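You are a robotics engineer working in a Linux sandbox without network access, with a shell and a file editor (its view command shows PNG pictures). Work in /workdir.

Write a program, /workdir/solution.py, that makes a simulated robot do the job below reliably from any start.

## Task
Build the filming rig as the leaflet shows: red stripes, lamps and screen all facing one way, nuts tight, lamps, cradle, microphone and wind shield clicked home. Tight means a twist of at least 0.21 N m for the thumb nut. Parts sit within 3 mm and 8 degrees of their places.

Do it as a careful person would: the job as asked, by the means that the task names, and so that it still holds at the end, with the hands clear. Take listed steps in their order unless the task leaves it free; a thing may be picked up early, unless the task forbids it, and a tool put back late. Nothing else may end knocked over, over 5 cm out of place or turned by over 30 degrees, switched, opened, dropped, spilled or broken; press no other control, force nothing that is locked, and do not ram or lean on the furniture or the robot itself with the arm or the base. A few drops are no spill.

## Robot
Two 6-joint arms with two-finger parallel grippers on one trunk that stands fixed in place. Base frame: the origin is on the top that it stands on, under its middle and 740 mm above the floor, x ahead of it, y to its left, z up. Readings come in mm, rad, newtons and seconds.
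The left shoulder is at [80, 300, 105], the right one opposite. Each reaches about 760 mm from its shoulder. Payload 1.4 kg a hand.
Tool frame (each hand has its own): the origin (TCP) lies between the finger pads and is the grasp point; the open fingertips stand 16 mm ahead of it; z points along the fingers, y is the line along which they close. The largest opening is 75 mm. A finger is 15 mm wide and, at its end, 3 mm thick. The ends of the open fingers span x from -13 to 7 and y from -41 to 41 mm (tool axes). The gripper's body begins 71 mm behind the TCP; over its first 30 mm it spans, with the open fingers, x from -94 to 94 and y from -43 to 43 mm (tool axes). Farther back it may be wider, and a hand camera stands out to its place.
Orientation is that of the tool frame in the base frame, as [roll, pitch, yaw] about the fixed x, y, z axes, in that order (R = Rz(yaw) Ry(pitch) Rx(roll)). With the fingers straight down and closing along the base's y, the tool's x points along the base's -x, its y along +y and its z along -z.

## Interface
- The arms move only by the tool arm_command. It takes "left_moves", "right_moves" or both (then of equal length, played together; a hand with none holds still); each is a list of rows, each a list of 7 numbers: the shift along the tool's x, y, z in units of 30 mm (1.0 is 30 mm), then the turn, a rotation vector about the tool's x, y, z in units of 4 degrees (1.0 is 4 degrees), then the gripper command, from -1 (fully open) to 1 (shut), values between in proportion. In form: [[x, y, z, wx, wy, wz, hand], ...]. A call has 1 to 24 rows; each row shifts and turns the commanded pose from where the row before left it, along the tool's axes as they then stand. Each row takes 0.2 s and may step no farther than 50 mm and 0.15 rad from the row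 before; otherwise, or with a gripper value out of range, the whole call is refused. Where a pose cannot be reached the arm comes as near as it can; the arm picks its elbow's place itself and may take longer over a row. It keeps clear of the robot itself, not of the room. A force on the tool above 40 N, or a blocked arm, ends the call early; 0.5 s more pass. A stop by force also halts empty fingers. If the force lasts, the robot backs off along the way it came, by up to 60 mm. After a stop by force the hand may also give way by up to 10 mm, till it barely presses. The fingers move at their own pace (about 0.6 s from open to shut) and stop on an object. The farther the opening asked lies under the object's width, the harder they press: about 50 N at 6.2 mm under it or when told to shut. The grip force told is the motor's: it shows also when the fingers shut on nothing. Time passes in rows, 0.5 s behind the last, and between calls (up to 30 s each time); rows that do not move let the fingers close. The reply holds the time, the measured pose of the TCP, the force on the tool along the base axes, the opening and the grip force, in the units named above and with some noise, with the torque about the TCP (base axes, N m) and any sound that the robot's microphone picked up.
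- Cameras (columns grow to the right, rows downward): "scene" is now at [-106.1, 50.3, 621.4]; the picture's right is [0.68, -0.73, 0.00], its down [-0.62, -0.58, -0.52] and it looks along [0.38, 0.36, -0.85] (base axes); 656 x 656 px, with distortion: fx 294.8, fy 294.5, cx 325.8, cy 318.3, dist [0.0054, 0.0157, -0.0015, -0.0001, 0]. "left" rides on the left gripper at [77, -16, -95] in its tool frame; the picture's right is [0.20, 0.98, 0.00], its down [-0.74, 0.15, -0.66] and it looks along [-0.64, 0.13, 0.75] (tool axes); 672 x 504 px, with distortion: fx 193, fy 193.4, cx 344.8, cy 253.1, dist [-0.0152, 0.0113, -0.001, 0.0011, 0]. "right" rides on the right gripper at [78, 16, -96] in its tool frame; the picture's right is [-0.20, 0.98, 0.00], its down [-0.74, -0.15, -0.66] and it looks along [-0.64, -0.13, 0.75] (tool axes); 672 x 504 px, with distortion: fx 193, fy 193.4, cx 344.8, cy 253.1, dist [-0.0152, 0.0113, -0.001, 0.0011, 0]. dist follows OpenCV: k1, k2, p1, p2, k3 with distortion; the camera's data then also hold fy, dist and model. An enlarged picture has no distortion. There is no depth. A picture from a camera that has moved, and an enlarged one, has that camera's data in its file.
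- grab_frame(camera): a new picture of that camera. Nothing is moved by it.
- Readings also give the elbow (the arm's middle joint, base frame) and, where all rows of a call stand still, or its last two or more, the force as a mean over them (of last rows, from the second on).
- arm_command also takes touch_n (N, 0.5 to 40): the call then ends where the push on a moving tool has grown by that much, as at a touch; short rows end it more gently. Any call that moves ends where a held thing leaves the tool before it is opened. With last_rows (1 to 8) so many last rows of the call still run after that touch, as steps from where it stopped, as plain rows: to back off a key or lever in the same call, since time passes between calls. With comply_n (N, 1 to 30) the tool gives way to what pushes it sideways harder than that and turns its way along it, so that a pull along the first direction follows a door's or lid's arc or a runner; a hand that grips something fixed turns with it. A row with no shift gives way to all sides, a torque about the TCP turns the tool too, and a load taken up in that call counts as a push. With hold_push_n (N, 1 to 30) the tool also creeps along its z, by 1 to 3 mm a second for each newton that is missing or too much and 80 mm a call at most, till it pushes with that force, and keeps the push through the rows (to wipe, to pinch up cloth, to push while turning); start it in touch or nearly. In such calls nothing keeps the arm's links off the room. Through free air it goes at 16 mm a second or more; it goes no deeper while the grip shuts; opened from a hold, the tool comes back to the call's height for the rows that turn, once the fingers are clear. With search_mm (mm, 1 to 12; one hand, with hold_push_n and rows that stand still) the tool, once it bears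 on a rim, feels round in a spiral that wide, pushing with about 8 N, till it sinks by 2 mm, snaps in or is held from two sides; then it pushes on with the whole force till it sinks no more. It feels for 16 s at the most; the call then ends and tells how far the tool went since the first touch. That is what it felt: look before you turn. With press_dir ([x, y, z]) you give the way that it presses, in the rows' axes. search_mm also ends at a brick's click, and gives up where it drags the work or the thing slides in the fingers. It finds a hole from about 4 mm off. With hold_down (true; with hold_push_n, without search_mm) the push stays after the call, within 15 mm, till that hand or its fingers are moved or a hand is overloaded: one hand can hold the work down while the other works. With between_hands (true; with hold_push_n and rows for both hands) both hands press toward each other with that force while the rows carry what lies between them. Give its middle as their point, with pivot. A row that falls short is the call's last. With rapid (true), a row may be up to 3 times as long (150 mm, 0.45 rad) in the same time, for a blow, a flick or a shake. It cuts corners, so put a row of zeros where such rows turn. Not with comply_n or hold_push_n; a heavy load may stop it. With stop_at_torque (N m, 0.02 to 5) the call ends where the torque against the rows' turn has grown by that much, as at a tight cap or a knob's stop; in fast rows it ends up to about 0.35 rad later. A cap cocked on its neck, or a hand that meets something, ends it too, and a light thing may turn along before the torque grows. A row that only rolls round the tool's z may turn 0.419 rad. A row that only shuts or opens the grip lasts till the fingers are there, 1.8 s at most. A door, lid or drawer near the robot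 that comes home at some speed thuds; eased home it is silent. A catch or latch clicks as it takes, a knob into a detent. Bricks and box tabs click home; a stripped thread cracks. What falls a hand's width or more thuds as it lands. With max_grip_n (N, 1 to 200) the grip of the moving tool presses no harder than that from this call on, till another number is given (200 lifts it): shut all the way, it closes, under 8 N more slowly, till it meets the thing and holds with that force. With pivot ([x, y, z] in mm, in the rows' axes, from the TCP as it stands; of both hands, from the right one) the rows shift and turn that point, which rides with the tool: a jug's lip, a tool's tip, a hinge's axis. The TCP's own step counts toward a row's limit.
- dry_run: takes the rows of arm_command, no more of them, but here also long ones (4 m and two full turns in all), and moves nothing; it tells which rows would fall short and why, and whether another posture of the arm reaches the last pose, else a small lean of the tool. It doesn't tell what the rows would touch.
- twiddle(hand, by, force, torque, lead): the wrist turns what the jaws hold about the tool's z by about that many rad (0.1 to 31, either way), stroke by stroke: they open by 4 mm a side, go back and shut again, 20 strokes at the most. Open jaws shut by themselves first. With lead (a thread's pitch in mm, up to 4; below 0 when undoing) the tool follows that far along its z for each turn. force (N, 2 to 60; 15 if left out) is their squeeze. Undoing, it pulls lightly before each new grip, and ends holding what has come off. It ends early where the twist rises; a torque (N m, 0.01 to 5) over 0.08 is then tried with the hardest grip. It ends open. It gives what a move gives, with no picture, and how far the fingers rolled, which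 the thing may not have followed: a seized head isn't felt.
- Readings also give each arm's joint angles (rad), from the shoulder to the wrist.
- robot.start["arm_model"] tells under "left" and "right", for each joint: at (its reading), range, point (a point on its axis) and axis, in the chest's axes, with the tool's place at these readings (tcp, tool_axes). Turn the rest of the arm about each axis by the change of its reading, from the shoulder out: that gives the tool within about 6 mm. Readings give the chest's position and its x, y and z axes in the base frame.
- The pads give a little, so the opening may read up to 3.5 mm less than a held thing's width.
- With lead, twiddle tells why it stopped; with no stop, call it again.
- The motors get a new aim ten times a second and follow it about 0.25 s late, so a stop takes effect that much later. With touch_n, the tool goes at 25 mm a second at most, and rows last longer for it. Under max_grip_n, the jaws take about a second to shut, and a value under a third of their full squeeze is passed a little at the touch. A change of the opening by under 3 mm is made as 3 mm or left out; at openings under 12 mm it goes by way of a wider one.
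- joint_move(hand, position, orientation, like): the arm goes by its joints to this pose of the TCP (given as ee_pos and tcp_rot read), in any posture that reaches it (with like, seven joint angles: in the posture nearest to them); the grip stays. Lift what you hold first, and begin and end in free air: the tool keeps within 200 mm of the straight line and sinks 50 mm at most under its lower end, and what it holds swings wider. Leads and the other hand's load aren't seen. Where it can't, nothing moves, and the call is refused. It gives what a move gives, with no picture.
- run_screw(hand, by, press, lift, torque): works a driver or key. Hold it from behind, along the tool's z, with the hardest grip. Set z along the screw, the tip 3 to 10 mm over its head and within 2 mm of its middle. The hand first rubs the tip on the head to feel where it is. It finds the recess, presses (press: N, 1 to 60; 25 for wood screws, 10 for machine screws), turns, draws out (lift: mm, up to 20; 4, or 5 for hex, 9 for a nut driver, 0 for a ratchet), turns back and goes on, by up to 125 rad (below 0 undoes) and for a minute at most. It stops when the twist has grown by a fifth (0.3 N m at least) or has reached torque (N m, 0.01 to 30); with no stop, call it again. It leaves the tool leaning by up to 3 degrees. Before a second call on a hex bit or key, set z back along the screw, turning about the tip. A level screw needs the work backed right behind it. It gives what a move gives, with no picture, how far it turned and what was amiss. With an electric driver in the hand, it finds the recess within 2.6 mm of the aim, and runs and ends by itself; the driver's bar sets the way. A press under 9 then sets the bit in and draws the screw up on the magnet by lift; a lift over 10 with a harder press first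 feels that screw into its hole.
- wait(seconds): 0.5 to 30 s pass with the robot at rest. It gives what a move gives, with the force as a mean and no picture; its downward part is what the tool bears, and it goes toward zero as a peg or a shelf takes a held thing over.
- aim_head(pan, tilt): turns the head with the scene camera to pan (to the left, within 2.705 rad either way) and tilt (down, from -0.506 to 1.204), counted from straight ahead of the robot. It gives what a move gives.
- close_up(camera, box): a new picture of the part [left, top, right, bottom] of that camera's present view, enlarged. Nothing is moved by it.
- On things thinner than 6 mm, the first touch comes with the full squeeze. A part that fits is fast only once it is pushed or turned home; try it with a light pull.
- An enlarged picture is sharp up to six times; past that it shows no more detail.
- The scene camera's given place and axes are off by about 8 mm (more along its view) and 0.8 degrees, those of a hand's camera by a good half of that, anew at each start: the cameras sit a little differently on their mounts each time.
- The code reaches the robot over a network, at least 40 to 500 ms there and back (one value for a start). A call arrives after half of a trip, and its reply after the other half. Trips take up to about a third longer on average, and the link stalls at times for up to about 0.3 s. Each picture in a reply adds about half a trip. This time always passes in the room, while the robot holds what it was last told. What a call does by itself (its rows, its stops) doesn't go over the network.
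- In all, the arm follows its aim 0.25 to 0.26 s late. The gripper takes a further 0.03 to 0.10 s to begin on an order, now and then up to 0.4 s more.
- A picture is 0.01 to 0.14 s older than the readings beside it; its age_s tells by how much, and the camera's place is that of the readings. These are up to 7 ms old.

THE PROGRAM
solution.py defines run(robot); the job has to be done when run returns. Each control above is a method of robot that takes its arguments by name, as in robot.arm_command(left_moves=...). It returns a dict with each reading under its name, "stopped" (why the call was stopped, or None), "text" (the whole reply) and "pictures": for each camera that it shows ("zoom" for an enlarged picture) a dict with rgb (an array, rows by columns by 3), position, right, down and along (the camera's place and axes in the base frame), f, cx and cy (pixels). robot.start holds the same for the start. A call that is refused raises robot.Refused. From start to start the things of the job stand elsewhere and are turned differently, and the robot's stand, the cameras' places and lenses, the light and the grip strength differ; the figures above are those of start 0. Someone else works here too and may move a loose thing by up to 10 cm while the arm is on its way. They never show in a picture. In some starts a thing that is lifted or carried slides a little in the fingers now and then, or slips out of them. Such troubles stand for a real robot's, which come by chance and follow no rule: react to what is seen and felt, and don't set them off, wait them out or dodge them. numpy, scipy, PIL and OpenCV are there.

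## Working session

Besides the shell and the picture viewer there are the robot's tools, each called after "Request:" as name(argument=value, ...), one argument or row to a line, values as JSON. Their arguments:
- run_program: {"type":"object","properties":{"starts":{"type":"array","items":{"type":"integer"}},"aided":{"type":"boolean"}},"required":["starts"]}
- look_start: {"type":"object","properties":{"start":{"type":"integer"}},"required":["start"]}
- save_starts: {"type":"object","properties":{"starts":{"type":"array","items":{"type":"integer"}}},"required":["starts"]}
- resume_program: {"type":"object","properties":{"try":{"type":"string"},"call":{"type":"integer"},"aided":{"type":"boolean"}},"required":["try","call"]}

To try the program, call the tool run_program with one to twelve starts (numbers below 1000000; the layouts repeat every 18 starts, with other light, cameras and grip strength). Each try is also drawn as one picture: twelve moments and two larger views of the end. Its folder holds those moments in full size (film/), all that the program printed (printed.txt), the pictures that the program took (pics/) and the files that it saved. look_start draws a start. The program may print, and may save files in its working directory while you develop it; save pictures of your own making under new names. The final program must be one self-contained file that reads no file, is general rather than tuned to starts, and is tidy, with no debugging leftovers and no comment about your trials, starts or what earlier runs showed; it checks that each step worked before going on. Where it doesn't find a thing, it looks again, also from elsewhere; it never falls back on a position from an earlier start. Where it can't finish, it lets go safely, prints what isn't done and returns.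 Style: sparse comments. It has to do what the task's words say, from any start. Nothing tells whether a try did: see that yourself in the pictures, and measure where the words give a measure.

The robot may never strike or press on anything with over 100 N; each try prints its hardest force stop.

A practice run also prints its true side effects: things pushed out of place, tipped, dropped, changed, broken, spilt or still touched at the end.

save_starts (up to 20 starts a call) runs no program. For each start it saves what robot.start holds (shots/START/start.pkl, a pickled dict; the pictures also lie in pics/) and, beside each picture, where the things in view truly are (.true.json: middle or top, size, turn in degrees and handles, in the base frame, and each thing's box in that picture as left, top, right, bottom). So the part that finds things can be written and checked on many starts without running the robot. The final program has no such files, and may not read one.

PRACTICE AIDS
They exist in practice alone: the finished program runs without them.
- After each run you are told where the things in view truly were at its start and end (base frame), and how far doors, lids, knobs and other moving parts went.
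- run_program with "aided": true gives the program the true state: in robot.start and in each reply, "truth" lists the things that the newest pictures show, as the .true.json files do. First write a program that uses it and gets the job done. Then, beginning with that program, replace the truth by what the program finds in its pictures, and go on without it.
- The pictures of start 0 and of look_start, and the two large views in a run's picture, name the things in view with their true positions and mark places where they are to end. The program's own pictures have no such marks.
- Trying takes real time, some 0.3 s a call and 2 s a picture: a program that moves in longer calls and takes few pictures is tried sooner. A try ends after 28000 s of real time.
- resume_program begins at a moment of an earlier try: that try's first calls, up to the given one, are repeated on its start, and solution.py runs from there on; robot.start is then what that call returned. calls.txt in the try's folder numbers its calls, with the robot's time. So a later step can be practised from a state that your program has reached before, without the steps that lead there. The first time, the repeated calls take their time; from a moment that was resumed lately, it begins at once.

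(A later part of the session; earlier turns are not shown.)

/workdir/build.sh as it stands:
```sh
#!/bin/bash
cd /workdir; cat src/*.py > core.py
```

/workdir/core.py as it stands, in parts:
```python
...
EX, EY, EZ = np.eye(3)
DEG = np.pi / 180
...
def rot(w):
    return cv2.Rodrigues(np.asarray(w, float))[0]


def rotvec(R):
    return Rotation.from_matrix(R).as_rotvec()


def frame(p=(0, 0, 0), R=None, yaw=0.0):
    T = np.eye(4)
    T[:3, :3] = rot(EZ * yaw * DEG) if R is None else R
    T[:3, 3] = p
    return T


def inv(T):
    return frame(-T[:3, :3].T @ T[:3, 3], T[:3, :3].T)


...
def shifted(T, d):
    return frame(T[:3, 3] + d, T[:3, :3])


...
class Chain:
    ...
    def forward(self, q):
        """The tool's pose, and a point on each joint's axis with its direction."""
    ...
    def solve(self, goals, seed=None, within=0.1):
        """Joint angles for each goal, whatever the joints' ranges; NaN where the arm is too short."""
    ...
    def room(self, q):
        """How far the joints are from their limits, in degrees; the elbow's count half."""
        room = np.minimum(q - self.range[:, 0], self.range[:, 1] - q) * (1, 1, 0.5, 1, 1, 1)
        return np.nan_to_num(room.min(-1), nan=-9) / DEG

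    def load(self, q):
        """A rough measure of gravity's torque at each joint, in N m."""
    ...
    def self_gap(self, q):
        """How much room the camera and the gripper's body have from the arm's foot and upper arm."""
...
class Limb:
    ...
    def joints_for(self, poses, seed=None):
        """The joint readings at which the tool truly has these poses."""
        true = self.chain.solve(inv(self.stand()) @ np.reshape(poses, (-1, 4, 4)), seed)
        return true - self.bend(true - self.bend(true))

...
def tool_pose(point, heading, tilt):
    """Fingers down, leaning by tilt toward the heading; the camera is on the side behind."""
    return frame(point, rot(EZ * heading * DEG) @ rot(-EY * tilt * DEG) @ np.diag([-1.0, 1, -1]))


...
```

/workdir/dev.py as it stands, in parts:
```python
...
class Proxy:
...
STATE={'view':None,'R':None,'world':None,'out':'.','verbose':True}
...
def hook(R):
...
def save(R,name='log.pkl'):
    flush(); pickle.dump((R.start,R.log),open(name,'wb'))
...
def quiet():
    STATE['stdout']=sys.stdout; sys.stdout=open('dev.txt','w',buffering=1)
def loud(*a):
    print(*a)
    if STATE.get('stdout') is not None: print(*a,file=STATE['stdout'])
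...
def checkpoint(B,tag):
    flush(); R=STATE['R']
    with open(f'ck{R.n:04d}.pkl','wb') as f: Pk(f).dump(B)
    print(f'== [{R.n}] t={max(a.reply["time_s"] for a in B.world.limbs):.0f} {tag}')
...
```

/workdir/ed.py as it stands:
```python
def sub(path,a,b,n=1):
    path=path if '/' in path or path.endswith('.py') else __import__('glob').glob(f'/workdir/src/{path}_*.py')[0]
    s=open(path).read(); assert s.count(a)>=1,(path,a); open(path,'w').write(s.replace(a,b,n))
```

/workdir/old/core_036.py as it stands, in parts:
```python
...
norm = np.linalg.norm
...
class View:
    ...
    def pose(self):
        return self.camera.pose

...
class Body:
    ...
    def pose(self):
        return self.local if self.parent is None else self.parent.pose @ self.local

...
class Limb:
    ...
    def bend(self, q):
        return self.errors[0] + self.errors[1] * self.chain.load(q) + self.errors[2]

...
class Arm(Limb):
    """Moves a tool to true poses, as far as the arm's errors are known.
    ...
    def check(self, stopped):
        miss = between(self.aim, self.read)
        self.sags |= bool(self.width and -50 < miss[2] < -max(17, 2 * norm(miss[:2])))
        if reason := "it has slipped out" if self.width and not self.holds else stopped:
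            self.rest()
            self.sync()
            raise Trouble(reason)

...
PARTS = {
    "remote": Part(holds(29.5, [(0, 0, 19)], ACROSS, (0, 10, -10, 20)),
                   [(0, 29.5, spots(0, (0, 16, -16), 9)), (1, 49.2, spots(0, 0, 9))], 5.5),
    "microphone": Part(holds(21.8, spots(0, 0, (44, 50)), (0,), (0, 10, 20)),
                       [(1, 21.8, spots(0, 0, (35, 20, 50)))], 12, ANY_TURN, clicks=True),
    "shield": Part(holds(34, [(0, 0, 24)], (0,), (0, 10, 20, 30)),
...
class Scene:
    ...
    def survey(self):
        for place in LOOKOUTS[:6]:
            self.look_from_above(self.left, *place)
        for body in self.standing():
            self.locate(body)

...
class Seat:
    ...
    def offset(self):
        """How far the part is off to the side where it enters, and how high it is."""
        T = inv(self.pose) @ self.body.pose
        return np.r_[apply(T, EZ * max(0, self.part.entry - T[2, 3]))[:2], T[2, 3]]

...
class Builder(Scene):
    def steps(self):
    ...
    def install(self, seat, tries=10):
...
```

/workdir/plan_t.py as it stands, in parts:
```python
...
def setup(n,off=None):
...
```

View /tmp/s3.png

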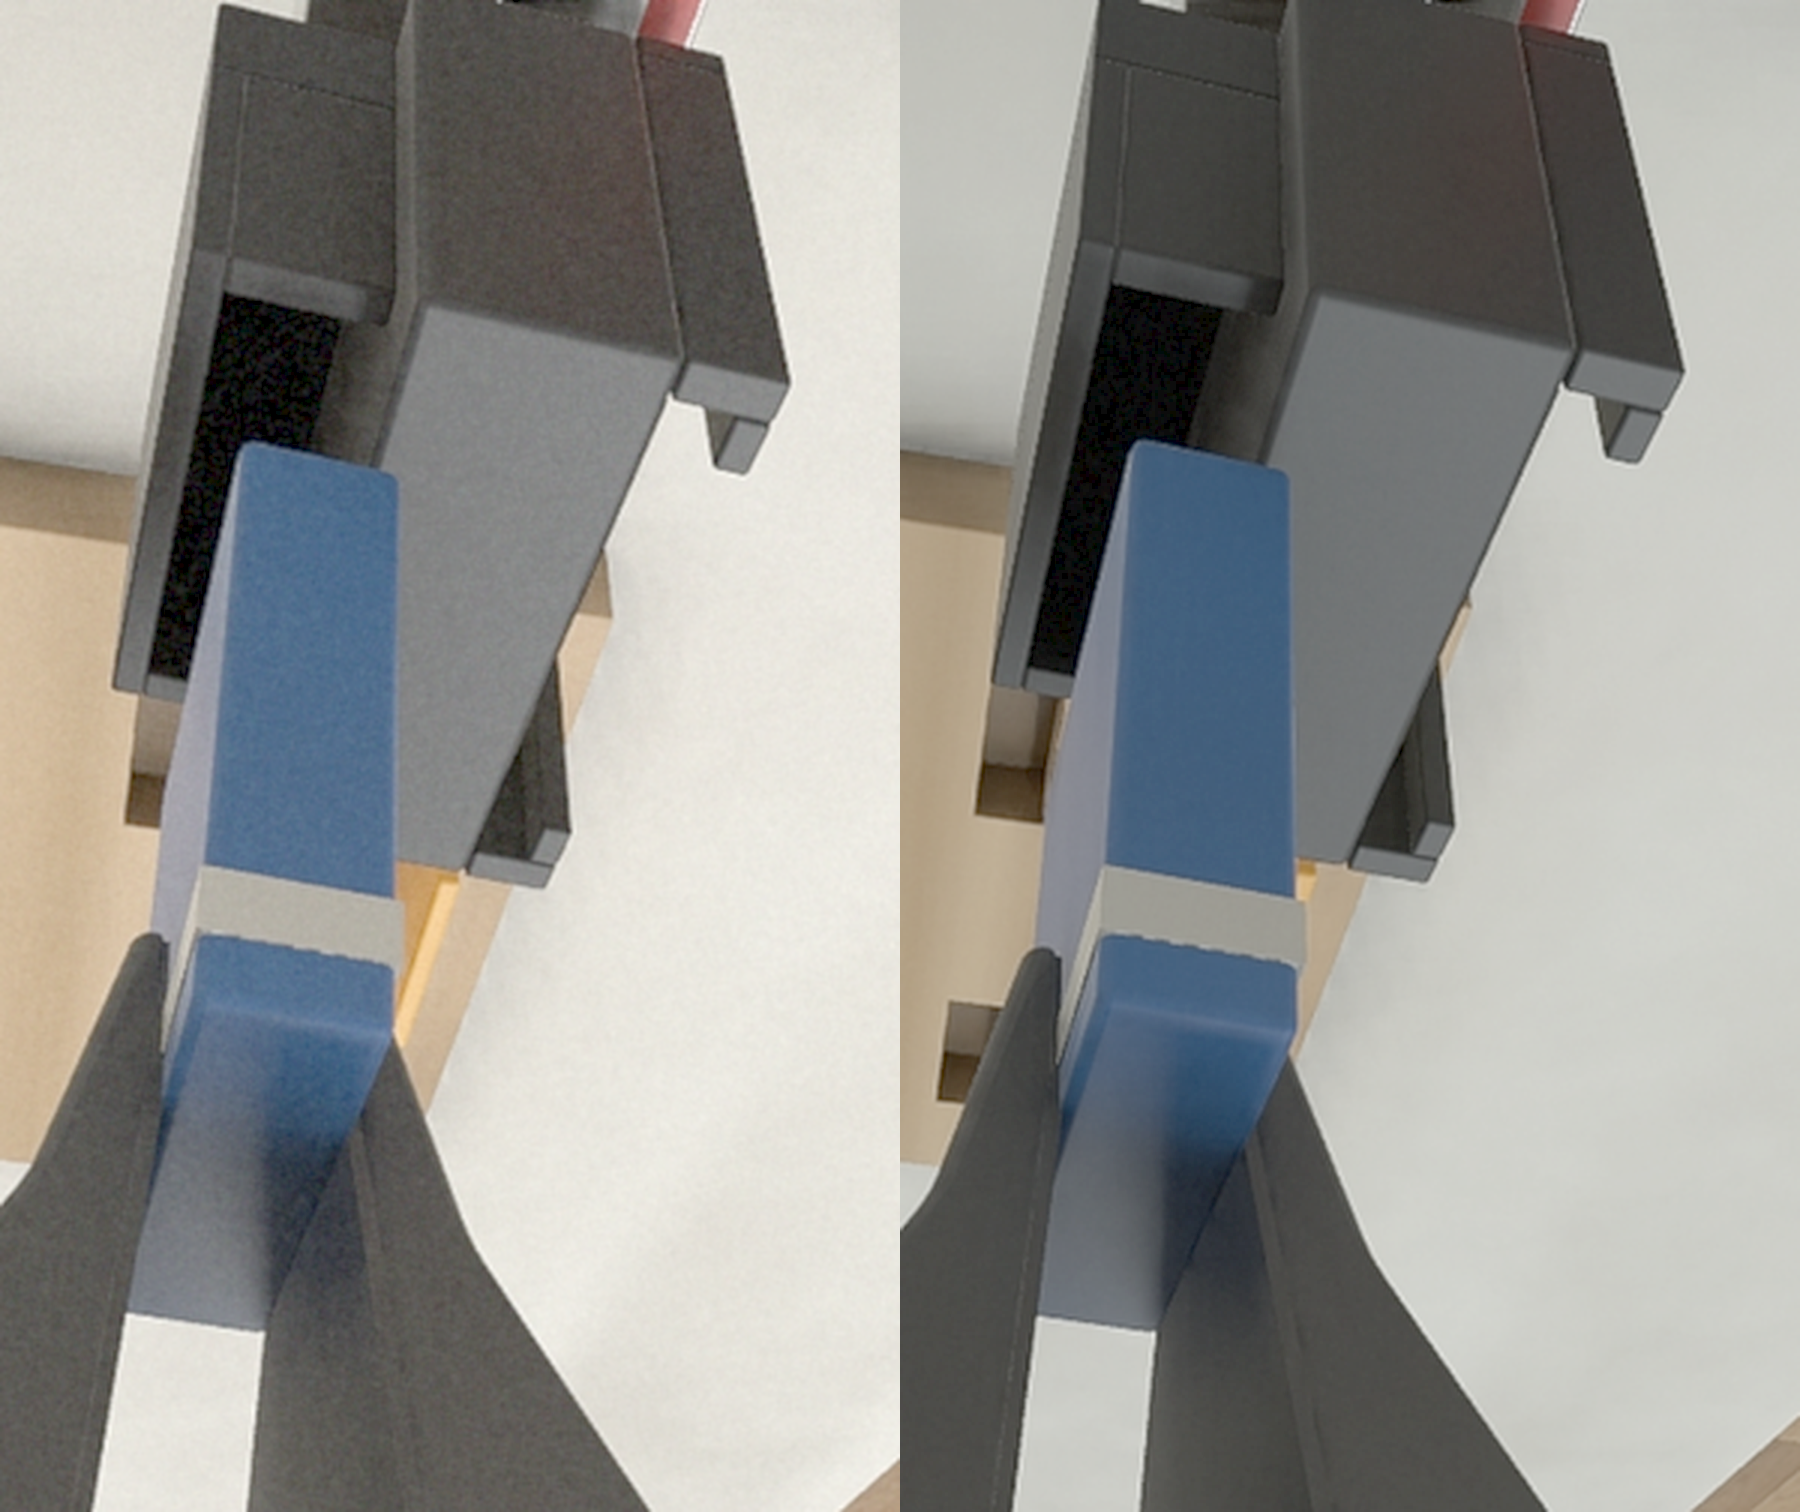

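```bash
cd /workdir && cat > /tmp/pnp.py <<'EOF'
import sys;sys.path.insert(0,'/workdir')
from core import *
import json
np.set_printoptions(precision=1,suppress=True)
def pnp(pts,f):
    j=json.load(open(f)); K=np.array([[j['f'],0,j['cx']],[0,j['f'],j['cy']],[0,0,1]])
    P=np.array([p for p,_ in pts],float); U=np.array([(250+(u+.5)/3-.5,(v+.5)/3-.5) for _,(u,v) in pts],float)
    ok,r,t=cv2.solvePnP(P,U,K,None,flags=cv2.SOLVEPNP_SQPNP); r,t=cv2.solvePnPRefineLM(P,U,K,None,r,t)
    print('  res',(cv2.projectPoints(P,r,t,K,None)[0][:,0]-U).ravel())
    C=frame(j['position'],np.array([j['right'],j['down'],j['along']]).T)
    return C@frame(t.ravel(),rot(r.ravel()))
L=[(-9.8,26.8,71.8),(9.8,26.8,71.8),(17.8,26.8,71.8),(17.8,26.8,22.2),(17.8,-26.8,71.8),(9.8,-26.8,71.8),(-25.9,21.3,61.9),(-25.9,21.3,22.2),(-25.9,-21.3,61.9)]
Bt=[(-5.8,17.8,0),(5.8,17.8,0),(-5.8,17.8,53.9),(5.8,17.8,53.9),(-5.8,-17.8,53.9),(5.8,-17.8,53.9),(-5.8,-17.8,0)]
for f,l,b in (('runs/037_start2036/pics/906_zoom.json',[(424,301),(682,358),(789,378),(722,57),(545,888),(466,870),(197,250),(219,3),(113,688)],[(240,438),(400,474),(196,1000),(395,1035),(126,1312),(272,1333),(163,812)]),
              ('runs/037_start2018/pics/992_zoom.json',[(412,287),(674,347),(785,370),(705,44),(527,881),(448,863),(185,240),(203,0),(93,686)],[(228,437),(390,471),(196,1004),(397,1036),(137,1313),(283,1333),(150,815)])):
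    A=pnp(list(zip(L,l)),f); Bb=pnp(list(zip(Bt,b)),f); T=inv(A@frame((-16.5,0,34)))@Bb
    print('lamp',A[:3,3],rotvec(A[:3,:3])/DEG,' battery rel seat',T[:3,3],rotvec(T[:3,:3])/DEG)
EOF
python3 /tmp/pnp.py; grep -n "battery\|OFF" runs/029_start56/dev.txt | sed -n '/battery/,$p' | tail -120 | cut -c1-200 | grep -v "fit\|agree" | head -70
```

```text
  res [-0.2 -0.7  1.  -0.  -0.1  1.1 -0.7 -0.4 -0.1 -0.8 -0.3  0.4 -0.9 -0.3
  0.7  0.3  0.7  0.4]
  res [ 0.3  2.2 -1.9  0.3  0.7 -0.   0.4 -1.3 -2.4  1.3  1.   1.2  2.  -3.9]
lamp [202.6 139.6 104. ] [-4.1 -3.8 -1.3]  battery rel seat [ 2.  -2.  42.6] [-0.6 -0.2  0.9]
  res [ 0.7  0.5  1.  -0.3 -1.2 -0.3 -0.2  0.7  0.3 -0.3 -0.1  1.  -1.1  0.2
  0.  -0.8  0.7 -0.7]
  res [-0.2  3.  -2.8 -0.2  1.6  0.3  0.8 -2.  -3.4  2.   0.   1.1  4.  -4.6]
lamp [205.5 137.  104.7] [-4.6 -4.  -0.5]  battery rel seat [ 2.6 -2.7 42.3] [-0.1  0.3  2.7]
```

```bash
cd /workdir && cat > /tmp/push_t.py <<'EOF'
import sys;sys.path.insert(0,'/workdir')
from plan_t import *
B=setup(0); a=B.left
for name,seat,pt in (('lamp',frame((200,265,94)),(0,0,52)),('lamp',frame((200,265,94)),(6,0,64)),('cradle',frame((200,300,94)),(-7,0,69))):
  for tilt in (10,15,20,25,30,35,40):
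    T=seat@tool_pose(pt,0,tilt); q=a.joints_for(T)[0]; out=[]
    for push in (0,13,19,25,34):
        _,points,axes=a.chain.forward(q); lead=(np.cross(seat[:3,3]-points,-EZ*push/1000)*axes).sum(1)/a.STIFFNESS
        out.append((round(float(a.chain.self_gap(q+lead))),round(float(a.chain.room(q+lead)))))
    print(name,pt,tilt,(q/DEG).round(),out,(lead/DEG).round())
print(a.chain.range/DEG)
C=frame((93.3,257.7,192.9),np.array([[-0.148,0.9884,-0.0365],[0.1937,0.0651,0.979],[0.9698,0.1378,-0.201]]).T)
T=C@inv(a.chain.mount); q=a.chain.solve(T)[0]; print('2016',T[:3,3],np.arccos(-T[2,2])/DEG,q/DEG,a.chain.self_gap(q),a.chain.self_gap(a.chain.solve(shifted(T,-14*EZ))[0]))
C=frame((161.2,249.6,292.4),np.array([[0.9843,0.1763,0.01],[0.0768,-0.4786,0.8747],[0.1589,-0.8602,-0.4845]]).T)
T=C@inv(a.chain.mount); q=a.chain.solve(T)[0]; print('2036',T[:3,3],np.arccos(-T[2,2])/DEG,q/DEG,a.chain.room(q))
EOF
python3 /tmp/push_t.py; cat ed.py
```

```text
lamp (0, 0, 52) 10 [ 13. -27. 119.  78.  92.  13.] [(35, 10), (28, 10), (25, 10), (22, 10), (18, 10)] [ 0.  3.  6. -0.  1.  0.]
lamp (0, 0, 52) 15 [ 14. -32. 122.  76.  94.  14.] [(33, 12), (23, 11), (19, 10), (15, 10), (9, 9)] [ 0.  3.  6.  4. -0.  0.]
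lamp (0, 0, 52) 20 [ 16. -37. 124.  73.  95.  15.] [(30, 15), (18, 12), (13, 11), (8, 9), (2, 7)] [ 0.  3.  7.  8. -1.  0.]
lamp (0, 0, 52) 25 [ 18. -41. 127.  71.  97.  16.] [(27, 17), (12, 13), (6, 11), (1, 9), (-5, 6)] [ 0.  3.  7. 11. -2.  0.]
lamp (0, 0, 52) 30 [ 20. -46. 129.  68. 100.  18.] [(19, 20), (6, 14), (0, 11), (-5, 8), (-11, 4)] [ 0.  3.  8. 15. -3.  0.]
lamp (0, 0, 52) 35 [ 23. -51. 132.  66. 103.  20.] [(10, 22), (-4, 15), (-7, 11), (-11, 8), (-15, 3)] [ 0.  3.  8. 18. -4.  0.]
lamp (0, 0, 52) 40 [ 28. -55. 134.  65. 107.  22.] [(1, 20), (-16, 15), (-16, 12), (-16, 8), (-18, 2)] [ 0.  3.  8. 21. -5.  0.]
lamp (6, 0, 64) 10 [ 12. -25. 116.  80.  92.  12.] [(41, 8), (36, 9), (33, 9), (31, 9), (27, 9)] [ 0.  3.  6. -1.  1.  0.]
lamp (6, 0, 64) 15 [ 14. -30. 118.  77.  93.  13.] [(40, 11), (31, 10), (28, 9), (24, 9), (18, 8)] [0. 3. 6. 3. 0. 0.]
lamp (6, 0, 64) 20 [ 15. -35. 121.  75.  95.  14.] [(38, 13), (26, 11), (21, 10), (16, 9), (10, 7)] [ 0.  3.  7.  7. -0.  0.]
lamp (6, 0, 64) 25 [ 17. -39. 123.  72.  97.  15.] [(35, 16), (20, 12), (14, 10), (9, 8), (2, 6)] [ 0.  3.  7. 10. -1.  0.]
lamp (6, 0, 64) 30 [ 19. -44. 126.  69.  99.  17.] [(30, 19), (14, 13), (7, 11), (2, 8), (-5, 5)] [ 0.  3.  7. 14. -2.  0.]
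lamp (6, 0, 64) 35 [ 22. -48. 128.  67. 102.  18.] [(21, 21), (7, 14), (0, 11), (-6, 8), (-12, 4)] [ 0.  3.  8. 17. -3.  0.]
lamp (6, 0, 64) 40 [ 26. -53. 131.  65. 106.  20.] [(12, 22), (-6, 15), (-8, 12), (-13, 8), (-17, 3)] [ 0.  3.  8. 20. -5.  0.]
cradle (-7, 0, 69) 10 [  0. -29. 116.  83.  90.   0.] [(24, 5), (17, 5), (14, 5), (11, 5), (6, 4)] [ 0.  3.  6.  1. -0.  0.]
cradle (-7, 0, 69) 15 [  0. -33. 118.  80.  90.   0.] [(22, 8), (12, 6), (8, 5), (3, 4), (-3, 3)] [ 0.  3.  6.  5. -0.  0.]
cradle (-7, 0, 69) 20 [  0. -38. 121.  77.  90.   0.] [(20, 11), (7, 7), (1, 5), (-4, 4), (-11, 1)] [ 0.  3.  7.  9. -0.  0.]
cradle (-7, 0, 69) 25 [  0. -43. 123.  75.  90.   0.] [(17, 13), (1, 8), (-6, 6), (-12, 3), (-19, 0)] [ 0.  3.  7. 13. -0.  0.]
cradle (-7, 0, 69) 30 [  0. -48. 126.  72.  90.   0.] [(14, 16), (-6, 9), (-13, 6), (-19, 3), (-27, -2)] [ 0.  3.  8. 17. -0.  0.]
cradle (-7, 0, 69) 35 [  0. -53. 128.  70.  90.   0.] [(9, 18), (-12, 10), (-20, 6), (-27, 3), (-33, -3)] [ 0.  3.  8. 21. -0.  0.]
cradle (-7, 0, 69) 40 [  0. -58. 131.  67.  90.   0.] [(0, 21), (-19, 11), (-28, 7), (-34, 2), (-39, -4)] [ 0.  3.  8. 25. -0.  0.]
[[-148.  173.]
 [ -88.  118.]
 [  26.  175.]
 [ -88.   88.]
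 [   2.  178.]
 [-118.  118.]]
2016 [212.68 274.21 165.79] 37.481262927397324 [ 24.15 -47.79 127.31  66.9  107.71  16.21] 20.07650676432077 8.431312233032315
2036 [180.29 144.41 230.51] 20.073860149668924 [ 52.92 -19.71  95.55  85.89  81.58 -37.45] 2.112045073887062
def sub(path,a,b,n=1):
    path=path if '/' in path or path.endswith('.py') else __import__('glob').glob(f'/workdir/src/{path}_*.py')[0]
    s=open(path).read(); assert s.count(a)>=1,(path,a); open(path,'w').write(s.replace(a,b,n))
```

```bash
cd /workdir && cat runs/0[23]*/dev.txt | grep REFUSED | sed 's/\[[0-9]*\]//; s/-\?[0-9][0-9.]*/#/g' | sort | uniq -c | sort -rn | head -20 | cut -c1-330; python3 - <<'EOF'
import glob,os
for d in sorted(glob.glob('/workdir/runs/03[67]_*')):
    L=[l.split() for l in open(d+'/calls.txt') if l[0].isdigit()]
    pc=[int(l[0]) for l in L if l[3] in('grab_frame','close_up')]
    ps=sorted(int(os.path.basename(f).split('_')[0]) for f in glob.glob(d+'/pics/*.png'))
    ps=[p for p in ps if p>0]
    off=[p-c for p,c in zip(ps,pc)]
    jumps=[(c,b-a) for c,a,b in zip(pc[1:],off,off[1:]) if b-a>2]
    print(d[-13:],len(pc),len(ps),'refused',off[-1],jumps[:30])
EOF
```

```text
036_start2002 184 184 refused 66 []
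036_start2003 184 184 refused 62 [(33, 3)]
036_start2004 190 190 refused 64 []
036_start2005 194 194 refused 65 [(33, 3)]
036_start2006 193 193 refused 64 [(33, 3)]
036_start2007 196 196 refused 63 [(33, 3)]
036_start2008 197 197 refused 65 [(32, 3)]
036_start2009 184 184 refused 63 []
036_start2010 195 195 refused 62 [(33, 3)]
036_start2011 186 186 refused 62 []
036_start2012 196 196 refused 64 []
036_start2013 203 203 refused 66 []
037_start2014 187 187 refused 61 []
037_start2015 198 198 refused 65 [(33, 3)]
037_start2016 187 187 refused 66 [(49, 3)]
037_start2017 185 185 refused 65 [(32, 3)]
037_start2018 228 228 refused 139 [(14, 3), (33, 3), (999, 8), (1019, 10), (1038, 10), (1057, 11), (1078, 12), (1103, 11)]
037_start2019 191 191 refused 68 [(14, 3), (22, 3), (33, 3), (71, 3)]
037_start2032 194 194 refused 64 []
037_start2033 195 195 refused 64 [(27, 3), (33, 3)]
037_start2034 184 184 refused 63 []
037_start2035 186 186 refused 63 [(32, 3)]
037_start2036 239 239 refused 244 [(27, 3), (33, 3), (934, 5), (947, 8), (960, 7), (983, 13), (1005, 11), (1025, 11), (1038, 8), (1055, 10), (1077, 10), (1096, 11), (1110, 8), (1125, 9), (1147, 11), (1165, 9), (1182, 9), (1197, 10), (1223, 8)]
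037_start2037 205 205 refused 65 [(33, 3)]
```

```bash
cd /workdir && python3 - <<'EOF'
import glob,os
for d,a,b in (('/workdir/runs/029_start56',0,140),('/workdir/runs/037_start2036',836,1010)):
    L=[l.split() for l in open(d+'/calls.txt') if l[0].isdigit()]
    pc=[int(l[0]) for l in L if l[3] in('grab_frame','close_up')]
    ps=sorted(int(os.path.basename(f).split('_')[0]) for f in glob.glob(d+'/pics/*.png'))
    ps=[p for p in ps if p>0]
    last=0;lo=0
    for p,c in zip(ps,pc):
        if a<c<b: print(c,p-c-lo,''.join(l[3][0] for l in L[last:c]))
        last=c;lo=p-c
EOF
head -3 runs/037_start2036/calls.txt; grep -c . runs/029_start56/dev.txt; grep -il refused runs/*/dev.txt | head
```

```text
5 1 jawwg
9 1 jawg
14 2 jaawg
18 1 jawg
22 1 jawg
27 2 jaawg
32 2 jaawg
35 1 awc
38 1 awc
46 2 awawaawg
56 2 jaaajajawg
60 1 jawg
61 0 c
65 1 jawg
66 0 c
73 2 jawjawg
77 1 jawg
81 1 jawg
85 0 jawg
92 2 jawjawg
95 1 awc
98 0 awc
103 1 ajawg
107 1 jawg
108 0 c
112 1 jawg
113 0 c
117 0 jawg
120 1 awc
123 0 awc
128 1 ajawg
131 0 awc
134 0 awc
139 1 ajawg
839 0 jawg
842 0 awc
845 0 awc
859 1 awawawaaaaaawc
862 0 awc
878 0 awawawawaaaaaawc
881 0 awc
897 0 awawawawaaaaaawc
900 0 awc
914 2 awaaaaaawawawg
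917 0 awc
920 0 awc
934 5 awawawaaaaaawc
937 1 awc
947 8 awaaaaaawc
950 1 awc
960 7 awaaaaaawc
963 1 awc
983 13 awawawawaaaaaawawawg
986 1 awc
989 1 awc
1005 11 awawawawaaaaaawc
1008 1 awc
1 1.8 s joint_move
2 5.6 s arm_command
3 6.9 s wait
1449
```

```bash
cd /workdir && cp -r src old/src_036 && python3 - <<'EOF'
from ed import sub
sub('55', '''                self.check(self.reply["stopped"])
            except self.robot.Refused as refusal:''', '''                cut_short = "out of reach" in self.reply["text"]
                self.check(self.reply["stopped"] or cut_short and "a pose is out of reach")
            except self.robot.Refused as refusal:''')
sub('55', '''    def follow(self, poses, push=0.0, at=None, **options):''', '''    def lead_for(self, q, push, at=None):
        """How far the joints have to aim past postures for the tool to press down at a point with a force."""
        T, points, axes = self.chain.forward(q + self.bend(q))
        return (np.cross((T[:3, 3] if at is None else at) - points, -EZ * push / 1000) * axes).sum(-1) / self.STIFFNESS

    def follow(self, poses, push=0.0, at=None, **options):''')
sub('55', '''        T, points, axes = self.chain.forward(q[-1] + self.bend(q[-1]))
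        torque = (np.cross((T[:3, 3] if at is None else at) - points, -EZ * push / 1000) * axes).sum(1)
        lead = torque / self.STIFFNESS
''', '''        lead = self.lead_for(q[-1], push, at)
''')
sub('65', '''def strain(arm, goals, slack=0):
    """How awkward pairs of tool poses are, each a grasp and the way out of it; inf where out of reach."""''',
'''def strain(arm, goals, slack=0, press_at=None):
    """How awkward pairs of tool poses are, each a grasp and the way out of it; inf where out of reach."""''')
sub('65', '''        for snag in arm.snags:''', '''        if press_at is not None:
            pressing = arm.chain.self_gap(q[:, 0] + arm.lead_for(q[:, 0], 22, press_at))
            cost += np.nan_to_num(3 - pressing).clip(0) / 2
        for snag in arm.snags:''')
sub('65', '''        self.floor = strain(arm, np.reshape(goals, (-1, 2, 4, 4)), slack) + [grasp.cost / 2 for grasp in grasps]''',
'''        press_at = pose[:3, 3] if entry is not None and PARTS[body.kind].clicks else None
        self.floor = strain(arm, np.reshape(goals, (-1, 2, 4, 4)), slack, press_at) + [grasp.cost / 2 for grasp in grasps]''')
EOF
./build.sh && cat > solution.py <<'EOF'
import sys; sys.path.insert(0,'/workdir')
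from dev import *
def run(robot):
    quiet(); R=Proxy(robot); hook(R); B=Builder(R)
    learn=Arm.learn
    def learn2(s,*a):
        try: learn(s,*a)
        finally:
            seat=STATE.get('seat'); held=seat is not None and seat.body.parent is s.tool and norm(seat.offset())<130
            print('      learn q',(s.q/DEG).round(1),'target-q',((s.target-s.q)/DEG).round(1),'trim',s.trim[:3].round(1),(s.trim[3:]/DEG).round(1),'sags',s.sags,*(('OFF',seat.offset().round(1)) if held else ()))
    Arm.learn=learn2
    try:
        B.survey(); steps=list(B.steps()); near=B.base.pose[1,3]<350
        PARTS['battery'].grasps=[g for g in PARTS['battery'].grasps if g.width<20 or not near]
        for k in (3,4,5,10,12) if near else (3,4,5,8,10):
            seat=STATE['seat']=steps[k]
            if k==10 and not near:
                PARTS['lamp'].grasps=[g for g in PARTS['lamp'].grasps if g.pose[0,2]>0.62 and g.pose[2,3]>55]
            if k==12:
                checkpoint(B,'before battery')
                lower=Builder.lower; left=[2]
                def lower2(B,arm,seat):
                    r=lower(B,arm,seat); print('   LOWER',r)
                    if r and left[0]: left[0]-=1; seat.misses-=1; return False
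                    return r
                Builder.lower=lower2
            B.install(seat,tries=2 if k==12 else 4); checkpoint(B,f'{k} {seat.body.kind} done')
        loud('finished')
    except Exception:
        print(traceback.format_exc()); loud(traceback.format_exc()[-200:])
    save(R)
EOF
OMP_NUM_THREADS=1 timeout 280 python3 /tmp/lean_t.py lamp cradle 0:0 2:0 0:3 2>&1 | cut -c1-190
```

```text
0:0 l cradle y400 w19.6 z34 drop0 head90 tilt5 | h14 lean 0.0,0.0 room 8 self 77 | h12 lean 0.0,0.0 room 9 self 76 | h6 lean 0.0,0.0 room 10 self 74 | h0 lean 0.0,0.0 room 11 self 72
0:0 l lamp y535 w53.6 z52 drop0 head0 tilt5 | h14 lean 0.0,0.0 room 7 self 135 | h12 lean 0.0,0.0 room 7 self 135 | h6 lean 0.0,0.0 room 9 self 136 | h0 lean 0.0,0.0 room 10 self 137
0:0 l lamp y265 w53.6 z52 drop0 head0 tilt20 | h14 lean 0.0,0.0 room 12 self 37 | h12 lean 0.0,0.0 room 13 self 36 | h6 lean 0.0,0.0 room 14 self 33 | h0 lean 0.0,0.0 room 15 self 30
2:0 l cradle y300 w59.8 z69 drop0 head0 tilt15 | h14 lean 0.0,0.0 room 5 self 28 | h12 lean 0.0,0.0 room 6 self 27 | h6 lean 0.0,0.0 room 7 self 24 | h0 lean 0.0,0.0 room 8 self 22
2:0 l lamp y435 w53.6 z52 drop0 head0 tilt5 | h14 lean 0.0,0.0 room 6 self 78 | h12 lean 0.0,0.0 room 7 self 77 | h6 lean 0.0,0.0 room 8 self 76 | h0 lean 0.0,0.0 room 10 self 75
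2:0 l lamp y165 w53.6 z52 drop0 head0 tilt5 | h14 lean 0.0,0.0 room 6 self 97 | h12 lean 0.0,0.0 room 7 self 97 | h6 lean 0.0,0.0 room 8 self 96 | h0 lean 0.0,0.0 room 10 self 95
0:3 l cradle y400 w19.6 z34 drop0 head90 tilt5 | h14 lean 0.0,0.0 room 11 self 84 | h12 lean 0.0,0.0 room 12 self 83 | h6 lean 0.0,0.0 room 13 self 81 | h0 lean 0.0,0.0 room 14 self 80
0:3 l lamp y535 w53.6 z52 drop0 head0 tilt5 | h14 lean 0.0,0.0 room 10 self 144 | h12 lean 0.0,0.0 room 10 self 144 | h6 lean 0.0,0.0 room 12 self 145 | h0 lean 0.0,0.0 room 13 self 145
0:3 l lamp y265 w53.6 z52 drop0 head0 tilt10 | h14 lean 0.0,0.0 room 10 self 45 | h12 lean 0.0,0.0 room 10 self 44 | h6 lean 0.0,0.0 room 12 self 42 | h0 lean 0.0,0.0 room 13 self 40
```

Request:
run_program(
  starts=[2036,2018,2054,2033,2016,2037,2014],
  aided=true,
)

```text
start 2036: the program ran to its end; ended at 500 s after 291 calls; force stops 0; side effects: rig cell1 is still touched; picture: runs/038_start2036/film.png
truly, at the start (base frame, mm): rig base middle [240.0, 300.0, 61.0], turned 90.0 degrees; cross bar middle [406.0, 304.0, 7.0], turned 95.0 degrees; spacer tube middle [263.0, 601.0, 44.0], turned 98.0 degrees; battery pack middle [195.0, -82.0, 31.0], turned 93.0 degrees; warm filter middle [245.0, -79.0, 35.0], turned 93.0 degrees; spacer tube middle [255.0, 662.0, 44.0], turned 98.0 degrees; battery pack middle [190.0, 14.0, 31.0], turned 93.0 degrees; warm filter middle [240.0, 17.0, 35.0], turned 93.0 degrees; smartphone middle [149.0, 585.0, 40.0], turned 98.0 degrees; shutter remote middle [408.0, 3.0, 9.0], turned 126.0 degrees; thumb nut middle [412.0, 511.0, 8.0], turned 68.0 degrees; video lamp middle [132.0, -85.0, 44.0], turned 93.0 degrees; thumb nut middle [393.0, 589.0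, 8.0], turned 110.0 degrees; video lamp middle [126.0, 11.0, 44.0], turned 93.0 degrees; phone cradle middle [204.0, 593.0, 45.0], turned 98.0 degrees; stick microphone middle [272.0, 539.0, 49.0], turned 98.0 degrees
truly, at the end (base frame, mm): rig base middle [240.0, 300.0, 61.0], turned 90.0 degrees; cross bar middle [200.0, 301.0, 99.0], turned 90.0 degrees; spacer tube middle [201.0, 225.0, 52.0], turned 45.0 degrees; battery pack middle [195.0, -82.0, 31.0], turned 93.0 degrees; warm filter middle [245.0, -79.0, 35.0], turned 93.0 degrees; spacer tube middle [200.0, 375.0, 52.0], turned 105.0 degrees; battery pack middle [185.0, 165.0, 193.0], turned 90.0 degrees; warm filter middle [240.0, 17.0, 35.0], turned 93.0 degrees; shutter remote middle [408.0, 3.0, 9.0], turned 126.0 degrees; thumb nut middle [412.0, 511.0, 8.0], turned 68.0 degrees; video lamp middle [197.0, 166.0, 130.0], turned 90.0 degrees; thumb nut middle [393.0, 589.0, 8.0], turned 110.0 degrees; video lamp middle [126.0, 11.0, 44.0], turned 93.0 degrees; phone cradle middle [204.0, 593.0, 45.0], turned 98.0 degrees; stick microphone middle [272.0, 539.0, 49.0], turned 98.0 degrees; wind shield middle [393.0, 80.0, 20.0], turned 120.0 degrees
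} done')
    ~~~~~~~~~^^^^^^^^^^^^^^^^^^^^^^^^^^^^^^
  File "/workdir/core.py", line 2036, in install
    raise Trouble(f"the {body.kind} cannot be set in")
core.Trouble: the battery cannot be set in

start 2018: the program ran to its end; ended at 537 s after 291 calls; force stops 0; side effects: rig cell1 is still touched; picture: runs/038_start2018/film.png
truly, at the start (base frame, mm): rig base middle [240.0, 300.0, 61.0], turned 90.0 degrees; cross bar middle [406.0, 304.0, 7.0], turned 95.0 degrees; spacer tube middle [263.0, 601.0, 44.0], turned 98.0 degrees; battery pack middle [195.0, -82.0, 31.0], turned 93.0 degrees; warm filter middle [245.0, -79.0, 35.0], turned 93.0 degrees; spacer tube middle [255.0, 662.0, 44.0], turned 98.0 degrees; battery pack middle [190.0, 14.0, 31.0], turned 93.0 degrees; warm filter middle [240.0, 17.0, 35.0], turned 93.0 degrees; smartphone middle [149.0, 585.0, 40.0], turned 98.0 degrees; shutter remote middle [408.0, 3.0, 9.0], turned 126.0 degrees; thumb nut middle [412.0, 511.0, 8.0], turned 68.0 degrees; video lamp middle [132.0, -85.0, 44.0], turned 93.0 degrees; thumb nut middle [393.0, 589.0, 8.0], turned 110.0 degrees; video lamp middle [126.0, 11.0, 44.0], turned 93.0 degrees; phone cradle middle [204.0, 593.0, 45.0], turned 98.0 degrees; stick microphone middle [272.0, 539.0, 49.0], turned 98.0 degrees
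truly, at the end (base frame, mm): rig base middle [240.0, 300.0, 61.0], turned 90.0 degrees; cross bar middle [200.0, 301.0, 99.0], turned 90.0 degrees; spacer tube middle [200.0, 225.0, 52.0], turned 46.0 degrees; battery pack middle [195.0, -82.0, 31.0], turned 93.0 degrees; warm filter middle [245.0, -79.0, 35.0], turned 93.0 degrees; spacer tube middle [200.0, 375.0, 52.0], turned 105.0 degrees; battery pack middle [185.0, 167.0, 195.0], turned 90.0 degrees; warm filter middle [240.0, 17.0, 35.0], turned 93.0 degrees; shutter remote middle [408.0, 3.0, 9.0], turned 126.0 degrees; video lamp middle [197.0, 166.0, 130.0], turned 90.0 degrees; thumb nut middle [393.0, 589.0, 8.0], turned 110.0 degrees; video lamp middle [126.0, 11.0, 44.0], turned 93.0 degrees; phone cradle middle [204.0, 593.0, 45.0], turned 98.0 degrees; stick microphone middle [272.0, 539.0, 49.0], turned 98.0 degrees; wind shield middle [393.0, 80.0, 20.0], turned 120.0 degrees; lamp holder middle [183.0, -34.0, 10.0], turned 93.0 degrees
} done')
    ~~~~~~~~~^^^^^^^^^^^^^^^^^^^^^^^^^^^^^^
  File "/workdir/core.py", line 2036, in install
    raise Trouble(f"the {body.kind} cannot be set in")
core.Trouble: the battery cannot be set in

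start 2054: the program ran to its end; ended at 559 s after 341 calls; force stops 0; side effects: rig cell1 is still touched; picture: runs/038_start2054/film.png
truly, at the start (base frame, mm): rig base middle [240.0, 300.0, 61.0], turned 90.0 degrees; cross bar middle [406.0, 304.0, 7.0], turned 95.0 degrees; spacer tube middle [263.0, 601.0, 44.0], turned 98.0 degrees; battery pack middle [195.0, -82.0, 31.0], turned 93.0 degrees; warm filter middle [245.0, -79.0, 35.0], turned 93.0 degrees; spacer tube middle [255.0, 662.0, 44.0], turned 98.0 degrees; battery pack middle [190.0, 14.0, 31.0], turned 93.0 degrees; warm filter middle [240.0, 17.0, 35.0], turned 93.0 degrees; smartphone middle [149.0, 585.0, 40.0], turned 98.0 degrees; shutter remote middle [408.0, 3.0, 9.0], turned 126.0 degrees; thumb nut middle [412.0, 511.0, 8.0], turned 68.0 degrees; video lamp middle [132.0, -85.0, 44.0], turned 93.0 degrees; thumb nut middle [393.0, 589.0, 8.0], turned 110.0 degrees; video lamp middle [126.0, 11.0, 44.0], turned 93.0 degrees; phone cradle middle [204.0, 593.0, 45.0], turned 98.0 degrees; stick microphone middle [272.0, 539.0, 49.0], turned 98.0 degrees
truly, at the end (base frame, mm): rig base middle [240.0, 300.0, 61.0], turned 90.0 degrees; cross bar middle [200.0, 299.0, 99.0], turned 91.0 degrees; spacer tube middle [200.0, 224.0, 52.0], turned 61.0 degrees; battery pack middle [195.0, -82.0, 31.0], turned 93.0 degrees; warm filter middle [245.0, -79.0, 35.0], turned 93.0 degrees; spacer tube middle [200.0, 375.0, 52.0], turned 90.0 degrees; battery pack middle [181.0, 165.0, 183.0], turned 91.0 degrees; warm filter middle [240.0, 17.0, 35.0], turned 93.0 degrees; smartphone middle [150.0, 585.0, 40.0], turned 98.0 degrees; shutter remote middle [408.0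, 3.0, 9.0], turned 126.0 degrees; thumb nut middle [412.0, 511.0, 8.0], turned 68.0 degrees; video lamp middle [197.0, 164.0, 130.0], turned 90.0 degrees; thumb nut middle [393.0, 589.0, 8.0], turned 110.0 degrees; video lamp middle [126.0, 11.0, 44.0], turned 93.0 degrees; phone cradle middle [204.0, 592.0, 45.0], turned 98.0 degrees; stick microphone middle [272.0, 539.0, 49.0], turned 98.0 degrees
} done')
    ~~~~~~~~~^^^^^^^^^^^^^^^^^^^^^^^^^^^^^^
  File "/workdir/core.py", line 2036, in install
    raise Trouble(f"the {body.kind} cannot be set in")
core.Trouble: the battery cannot be set in

start 2033: the program ran to its end; ended at 412 s after 266 calls; force stops 0; side effects: none; picture: runs/038_start2033/film.png
truly, at the start (base frame, mm): rig base middle [240.0, 300.0, 61.0], turned 90.0 degrees; cross bar middle [390.0, 327.0, 7.0], turned 77.0 degrees; spacer tube middle [237.0, 628.0, 44.0], turned 80.0 degrees; battery pack middle [228.0, -65.0, 31.0], turned 104.0 degrees; warm filter middle [276.0, -53.0, 35.0], turned 104.0 degrees; spacer tube middle [247.0, 689.0, 44.0], turned 80.0 degrees; battery pack middle [205.0, 28.0, 31.0], turned 104.0 degrees; warm filter middle [253.0, 40.0, 35.0], turned 104.0 degrees; smartphone middle [124.0, 647.0, 40.0], turned 80.0 degrees; shutter remote middle [367.0, -29.0, 9.0], turned 90.0 degrees; thumb nut middle [232.0, 485.0, 8.0], turned 111.0 degrees; video lamp middle [166.0, -80.0, 44.0], turned 104.0 degrees; thumb nut middle [333.0, 573.0, 8.0], turned 64.0 degrees; video lamp middle [143.0, 13.0, 44.0], turned 104.0 degrees; phone cradle middle [178.0, 638.0, 45.0], turned 80.0 degrees; stick microphone middle [227.0, 567.0, 49.0], turned 80.0 degrees
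truly, at the end (base frame, mm): rig base middle [240.0, 300.0, 61.0], turned 90.0 degrees; cross bar middle [200.0, 300.0, 99.0], turned 90.0 degrees; spacer tube middle [201.0, 225.0, 52.0], turned 30.0 degrees; battery pack middle [228.0, -65.0, 31.0], turned 104.0 degrees; warm filter middle [276.0, -53.0, 35.0], turned 104.0 degrees; spacer tube middle [201.0, 375.0, 52.0], turned 75.0 degrees; battery pack middle [185.0, 165.0, 155.0], turned 90.0 degrees; warm filter middle [253.0, 40.0, 35.0], turned 104.0 degrees; shutter remote middle [367.0, -29.0, 9.0], turned 90.0 degrees; video lamp middle [197.0, 165.0, 130.0], turned 90.0 degrees; thumb nut middle [333.0, 573.0, 8.0], turned 64.0 degrees; video lamp middle [143.0, 13.0, 44.0], turned 104.0 degrees; phone cradle middle [178.0, 638.0, 45.0], turned 80.0 degrees; stick microphone middle [227.0, 567.0, 49.0], turned 80.0 degrees; wind shield middle [370.0, 83.0, 20.0], turned 76.0 degrees; lamp holder middle [206.0, -21.0, 10.0], turned 104.0 degrees
finished

start 2016: the program ran to its end; ended at 383 s after 254 calls; force stops 0; side effects: none; picture: runs/038_start2016/film.png
truly, at the start (base frame, mm): rig base middle [240.0, 400.0, 61.0], turned 90.0 degrees; cross bar middle [395.0, 383.0, 7.0], turned 87.0 degrees; spacer tube middle [272.0, 727.0, 44.0], turned 98.0 degrees; battery pack middle [195.0, 55.0, 31.0], turned 82.0 degrees; warm filter middle [245.0, 48.0, 35.0], turned 82.0 degrees; spacer tube middle [263.0, 788.0, 44.0], turned 98.0 degrees; battery pack middle [209.0, 150.0, 31.0], turned 82.0 degrees; warm filter middle [258.0, 143.0, 35.0], turned 82.0 degrees; smartphone middle [158.0, 710.0, 40.0], turned 98.0 degrees; shutter remote middle [393.0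, 79.0, 9.0], turned 61.0 degrees; thumb nut middle [447.0, 617.0, 8.0], turned 83.0 degrees; video lamp middle [132.0, 64.0, 44.0], turned 82.0 degrees; thumb nut middle [398.0, 697.0, 8.0], turned 105.0 degrees; video lamp middle [146.0, 159.0, 44.0], turned 82.0 degrees; phone cradle middle [213.0, 718.0, 45.0], turned 98.0 degrees; stick microphone middle [281.0, 665.0, 49.0], turned 98.0 degrees
truly, at the end (base frame, mm): rig base middle [240.0, 400.0, 61.0], turned 90.0 degrees; cross bar middle [200.0, 401.0, 99.0], turned 90.0 degrees; spacer tube middle [200.0, 325.0, 52.0], turned 75.0 degrees; battery pack middle [195.0, 55.0, 31.0], turned 82.0 degrees; warm filter middle [245.0, 48.0, 35.0], turned 82.0 degrees; spacer tube middle [200.0, 475.0, 52.0], turned 75.0 degrees; battery pack middle [209.0, 150.0, 31.0], turned 82.0 degrees; warm filter middle [258.0, 143.0, 35.0], turned 82.0 degrees; shutter remote middle [393.0, 79.0, 9.0], turned 61.0 degrees; thumb nut middle [447.0, 617.0, 8.0], turned 83.0 degrees; video lamp middle [196.0, 266.0, 130.0], turned 90.0 degrees; video lamp middle [146.0, 159.0, 44.0], turned 82.0 degrees; phone cradle middle [200.0, 401.0, 131.0], turned 90.0 degrees; stick microphone middle [281.0, 665.0, 49.0], turned 98.0 degrees; wind shield middle [359.0, 180.0, 20.0], turned 62.0 degrees; lamp holder middle [192.0, 104.0, 10.0], turned 82.0 degrees
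finished

start 2037: the program ran to its end; ended at 390 s after 267 calls; force stops 0; side effects: none; picture: runs/038_start2037/film.png
truly, at the start (base frame, mm): rig base middle [240.0, 400.0, 61.0], turned 90.0 degrees; cross bar middle [406.0, 391.0, 7.0], turned 74.0 degrees; spacer tube middle [248.0, 705.0, 44.0], turned 76.0 degrees; battery pack middle [203.0, 108.0, 31.0], turned 92.0 degrees; warm filter middle [253.0, 110.0, 35.0], turned 92.0 degrees; spacer tube middle [264.0, 765.0, 44.0], turned 76.0 degrees; battery pack middle [200.0, 204.0, 31.0], turned 92.0 degrees; warm filter middle [250.0, 206.0, 35.0], turned 92.0 degrees; smartphone middle [137.0, 734.0, 40.0], turned 76.0 degrees; shutter remote middle [345.0, 73.0, 9.0], turned 92.0 degrees; thumb nut middle [384.0, 620.0, 8.0], turned 124.0 degrees; video lamp middle [139.0, 107.0, 44.0], turned 92.0 degrees; thumb nut middle [341.0, 686.0, 8.0], turned 119.0 degrees; video lamp middle [136.0, 203.0, 44.0], turned 92.0 degrees; phone cradle middle [190.0, 720.0, 45.0], turned 76.0 degrees; stick microphone middle [233.0, 645.0, 49.0], turned 76.0 degrees
truly, at the end (base frame, mm): rig base middle [240.0, 400.0, 61.0], turned 90.0 degrees; cross bar middle [200.0, 401.0, 99.0], turned 89.0 degrees; spacer tube middle [200.0, 326.0, 52.0], turned 61.0 degrees; battery pack middle [203.0, 108.0, 31.0], turned 92.0 degrees; warm filter middle [253.0, 110.0, 35.0], turned 92.0 degrees; spacer tube middle [200.0, 475.0, 52.0], turned 61.0 degrees; battery pack middle [200.0, 204.0, 31.0], turned 92.0 degrees; warm filter middle [250.0, 206.0, 35.0], turned 92.0 degrees; shutter remote middle [345.0, 73.0, 9.0], turned 92.0 degrees; thumb nut middle [384.0, 620.0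, 8.0], turned 124.0 degrees; video lamp middle [195.0, 266.0, 130.0], turned 90.0 degrees; thumb nut middle [341.0, 686.0, 8.0], turned 119.0 degrees; video lamp middle [136.0, 203.0, 44.0], turned 92.0 degrees; phone cradle middle [200.0, 401.0, 131.0], turned 89.0 degrees; wind shield middle [333.0, 181.0, 20.0], turned 84.0 degrees; lamp holder middle [191.0, 156.0, 10.0], turned 92.0 degrees
finished

start 2014: the program ran to its end; ended at 420 s after 305 calls; force stops 0; side effects: none; picture: runs/038_start2014/film.png
truly, at the start (base frame, mm): rig base middle [240.0, 400.0, 61.0], turned 90.0 degrees; cross bar middle [414.0, 421.0, 7.0], turned 93.0 degrees; spacer tube middle [244.0, 656.0, 44.0], turned 96.0 degrees; battery pack middle [238.0, 49.0, 31.0], turned 105.0 degrees; warm filter middle [286.0, 62.0, 35.0], turned 105.0 degrees; spacer tube middle [238.0, 717.0, 44.0], turned 96.0 degrees; battery pack middle [213.0, 142.0, 31.0], turned 105.0 degrees; warm filter middle [261.0, 155.0, 35.0], turned 105.0 degrees; smartphone middle [130.0, 644.0, 40.0], turned 96.0 degrees; shutter remote middle [379.0, 67.0, 9.0], turned 79.0 degrees; thumb nut middle [350.0, 598.0, 8.0], turned 58.0 degrees; video lamp middle [176.0, 33.0, 44.0], turned 105.0 degrees; thumb nut middle [432.0, 624.0, 8.0], turned 114.0 degrees; video lamp middle [151.0, 125.0, 44.0], turned 105.0 degrees; phone cradle middle [185.0, 650.0, 45.0], turned 96.0 degrees; stick microphone middle [250.0, 594.0, 49.0], turned 96.0 degrees
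truly, at the end (base frame, mm): rig base middle [240.0, 400.0, 61.0], turned 90.0 degrees; cross bar middle [200.0, 400.0, 99.0], turned 90.0 degrees; spacer tube middle [200.0, 325.0, 52.0], turned 62.0 degrees; battery pack middle [238.0, 49.0, 31.0], turned 105.0 degrees; warm filter middle [286.0, 62.0, 35.0], turned 105.0 degrees; spacer tube middle [200.0, 475.0, 52.0], turned 75.0 degrees; battery pack middle [213.0, 142.0, 31.0], turned 105.0 degrees; warm filter middle [261.0, 155.0, 35.0], turned 105.0 degrees; smartphone middle [130.0, 644.0, 40.0], turned 96.0 degrees; shutter remote middle [379.0, 67.0, 9.0], turned 79.0 degrees; video lamp middle [197.0, 265.0, 130.0], turned 91.0 degrees; video lamp middle [151.0, 125.0, 44.0], turned 105.0 degrees; phone cradle middle [200.0, 400.0, 131.0], turned 90.0 degrees; stick microphone middle [250.0, 594.0, 49.0], turned 96.0 degrees; wind shield middle [396.0, 196.0, 20.0], turned 117.0 degrees; lamp holder middle [216.0, 93.0, 10.0], turned 105.0 degrees
finished
```

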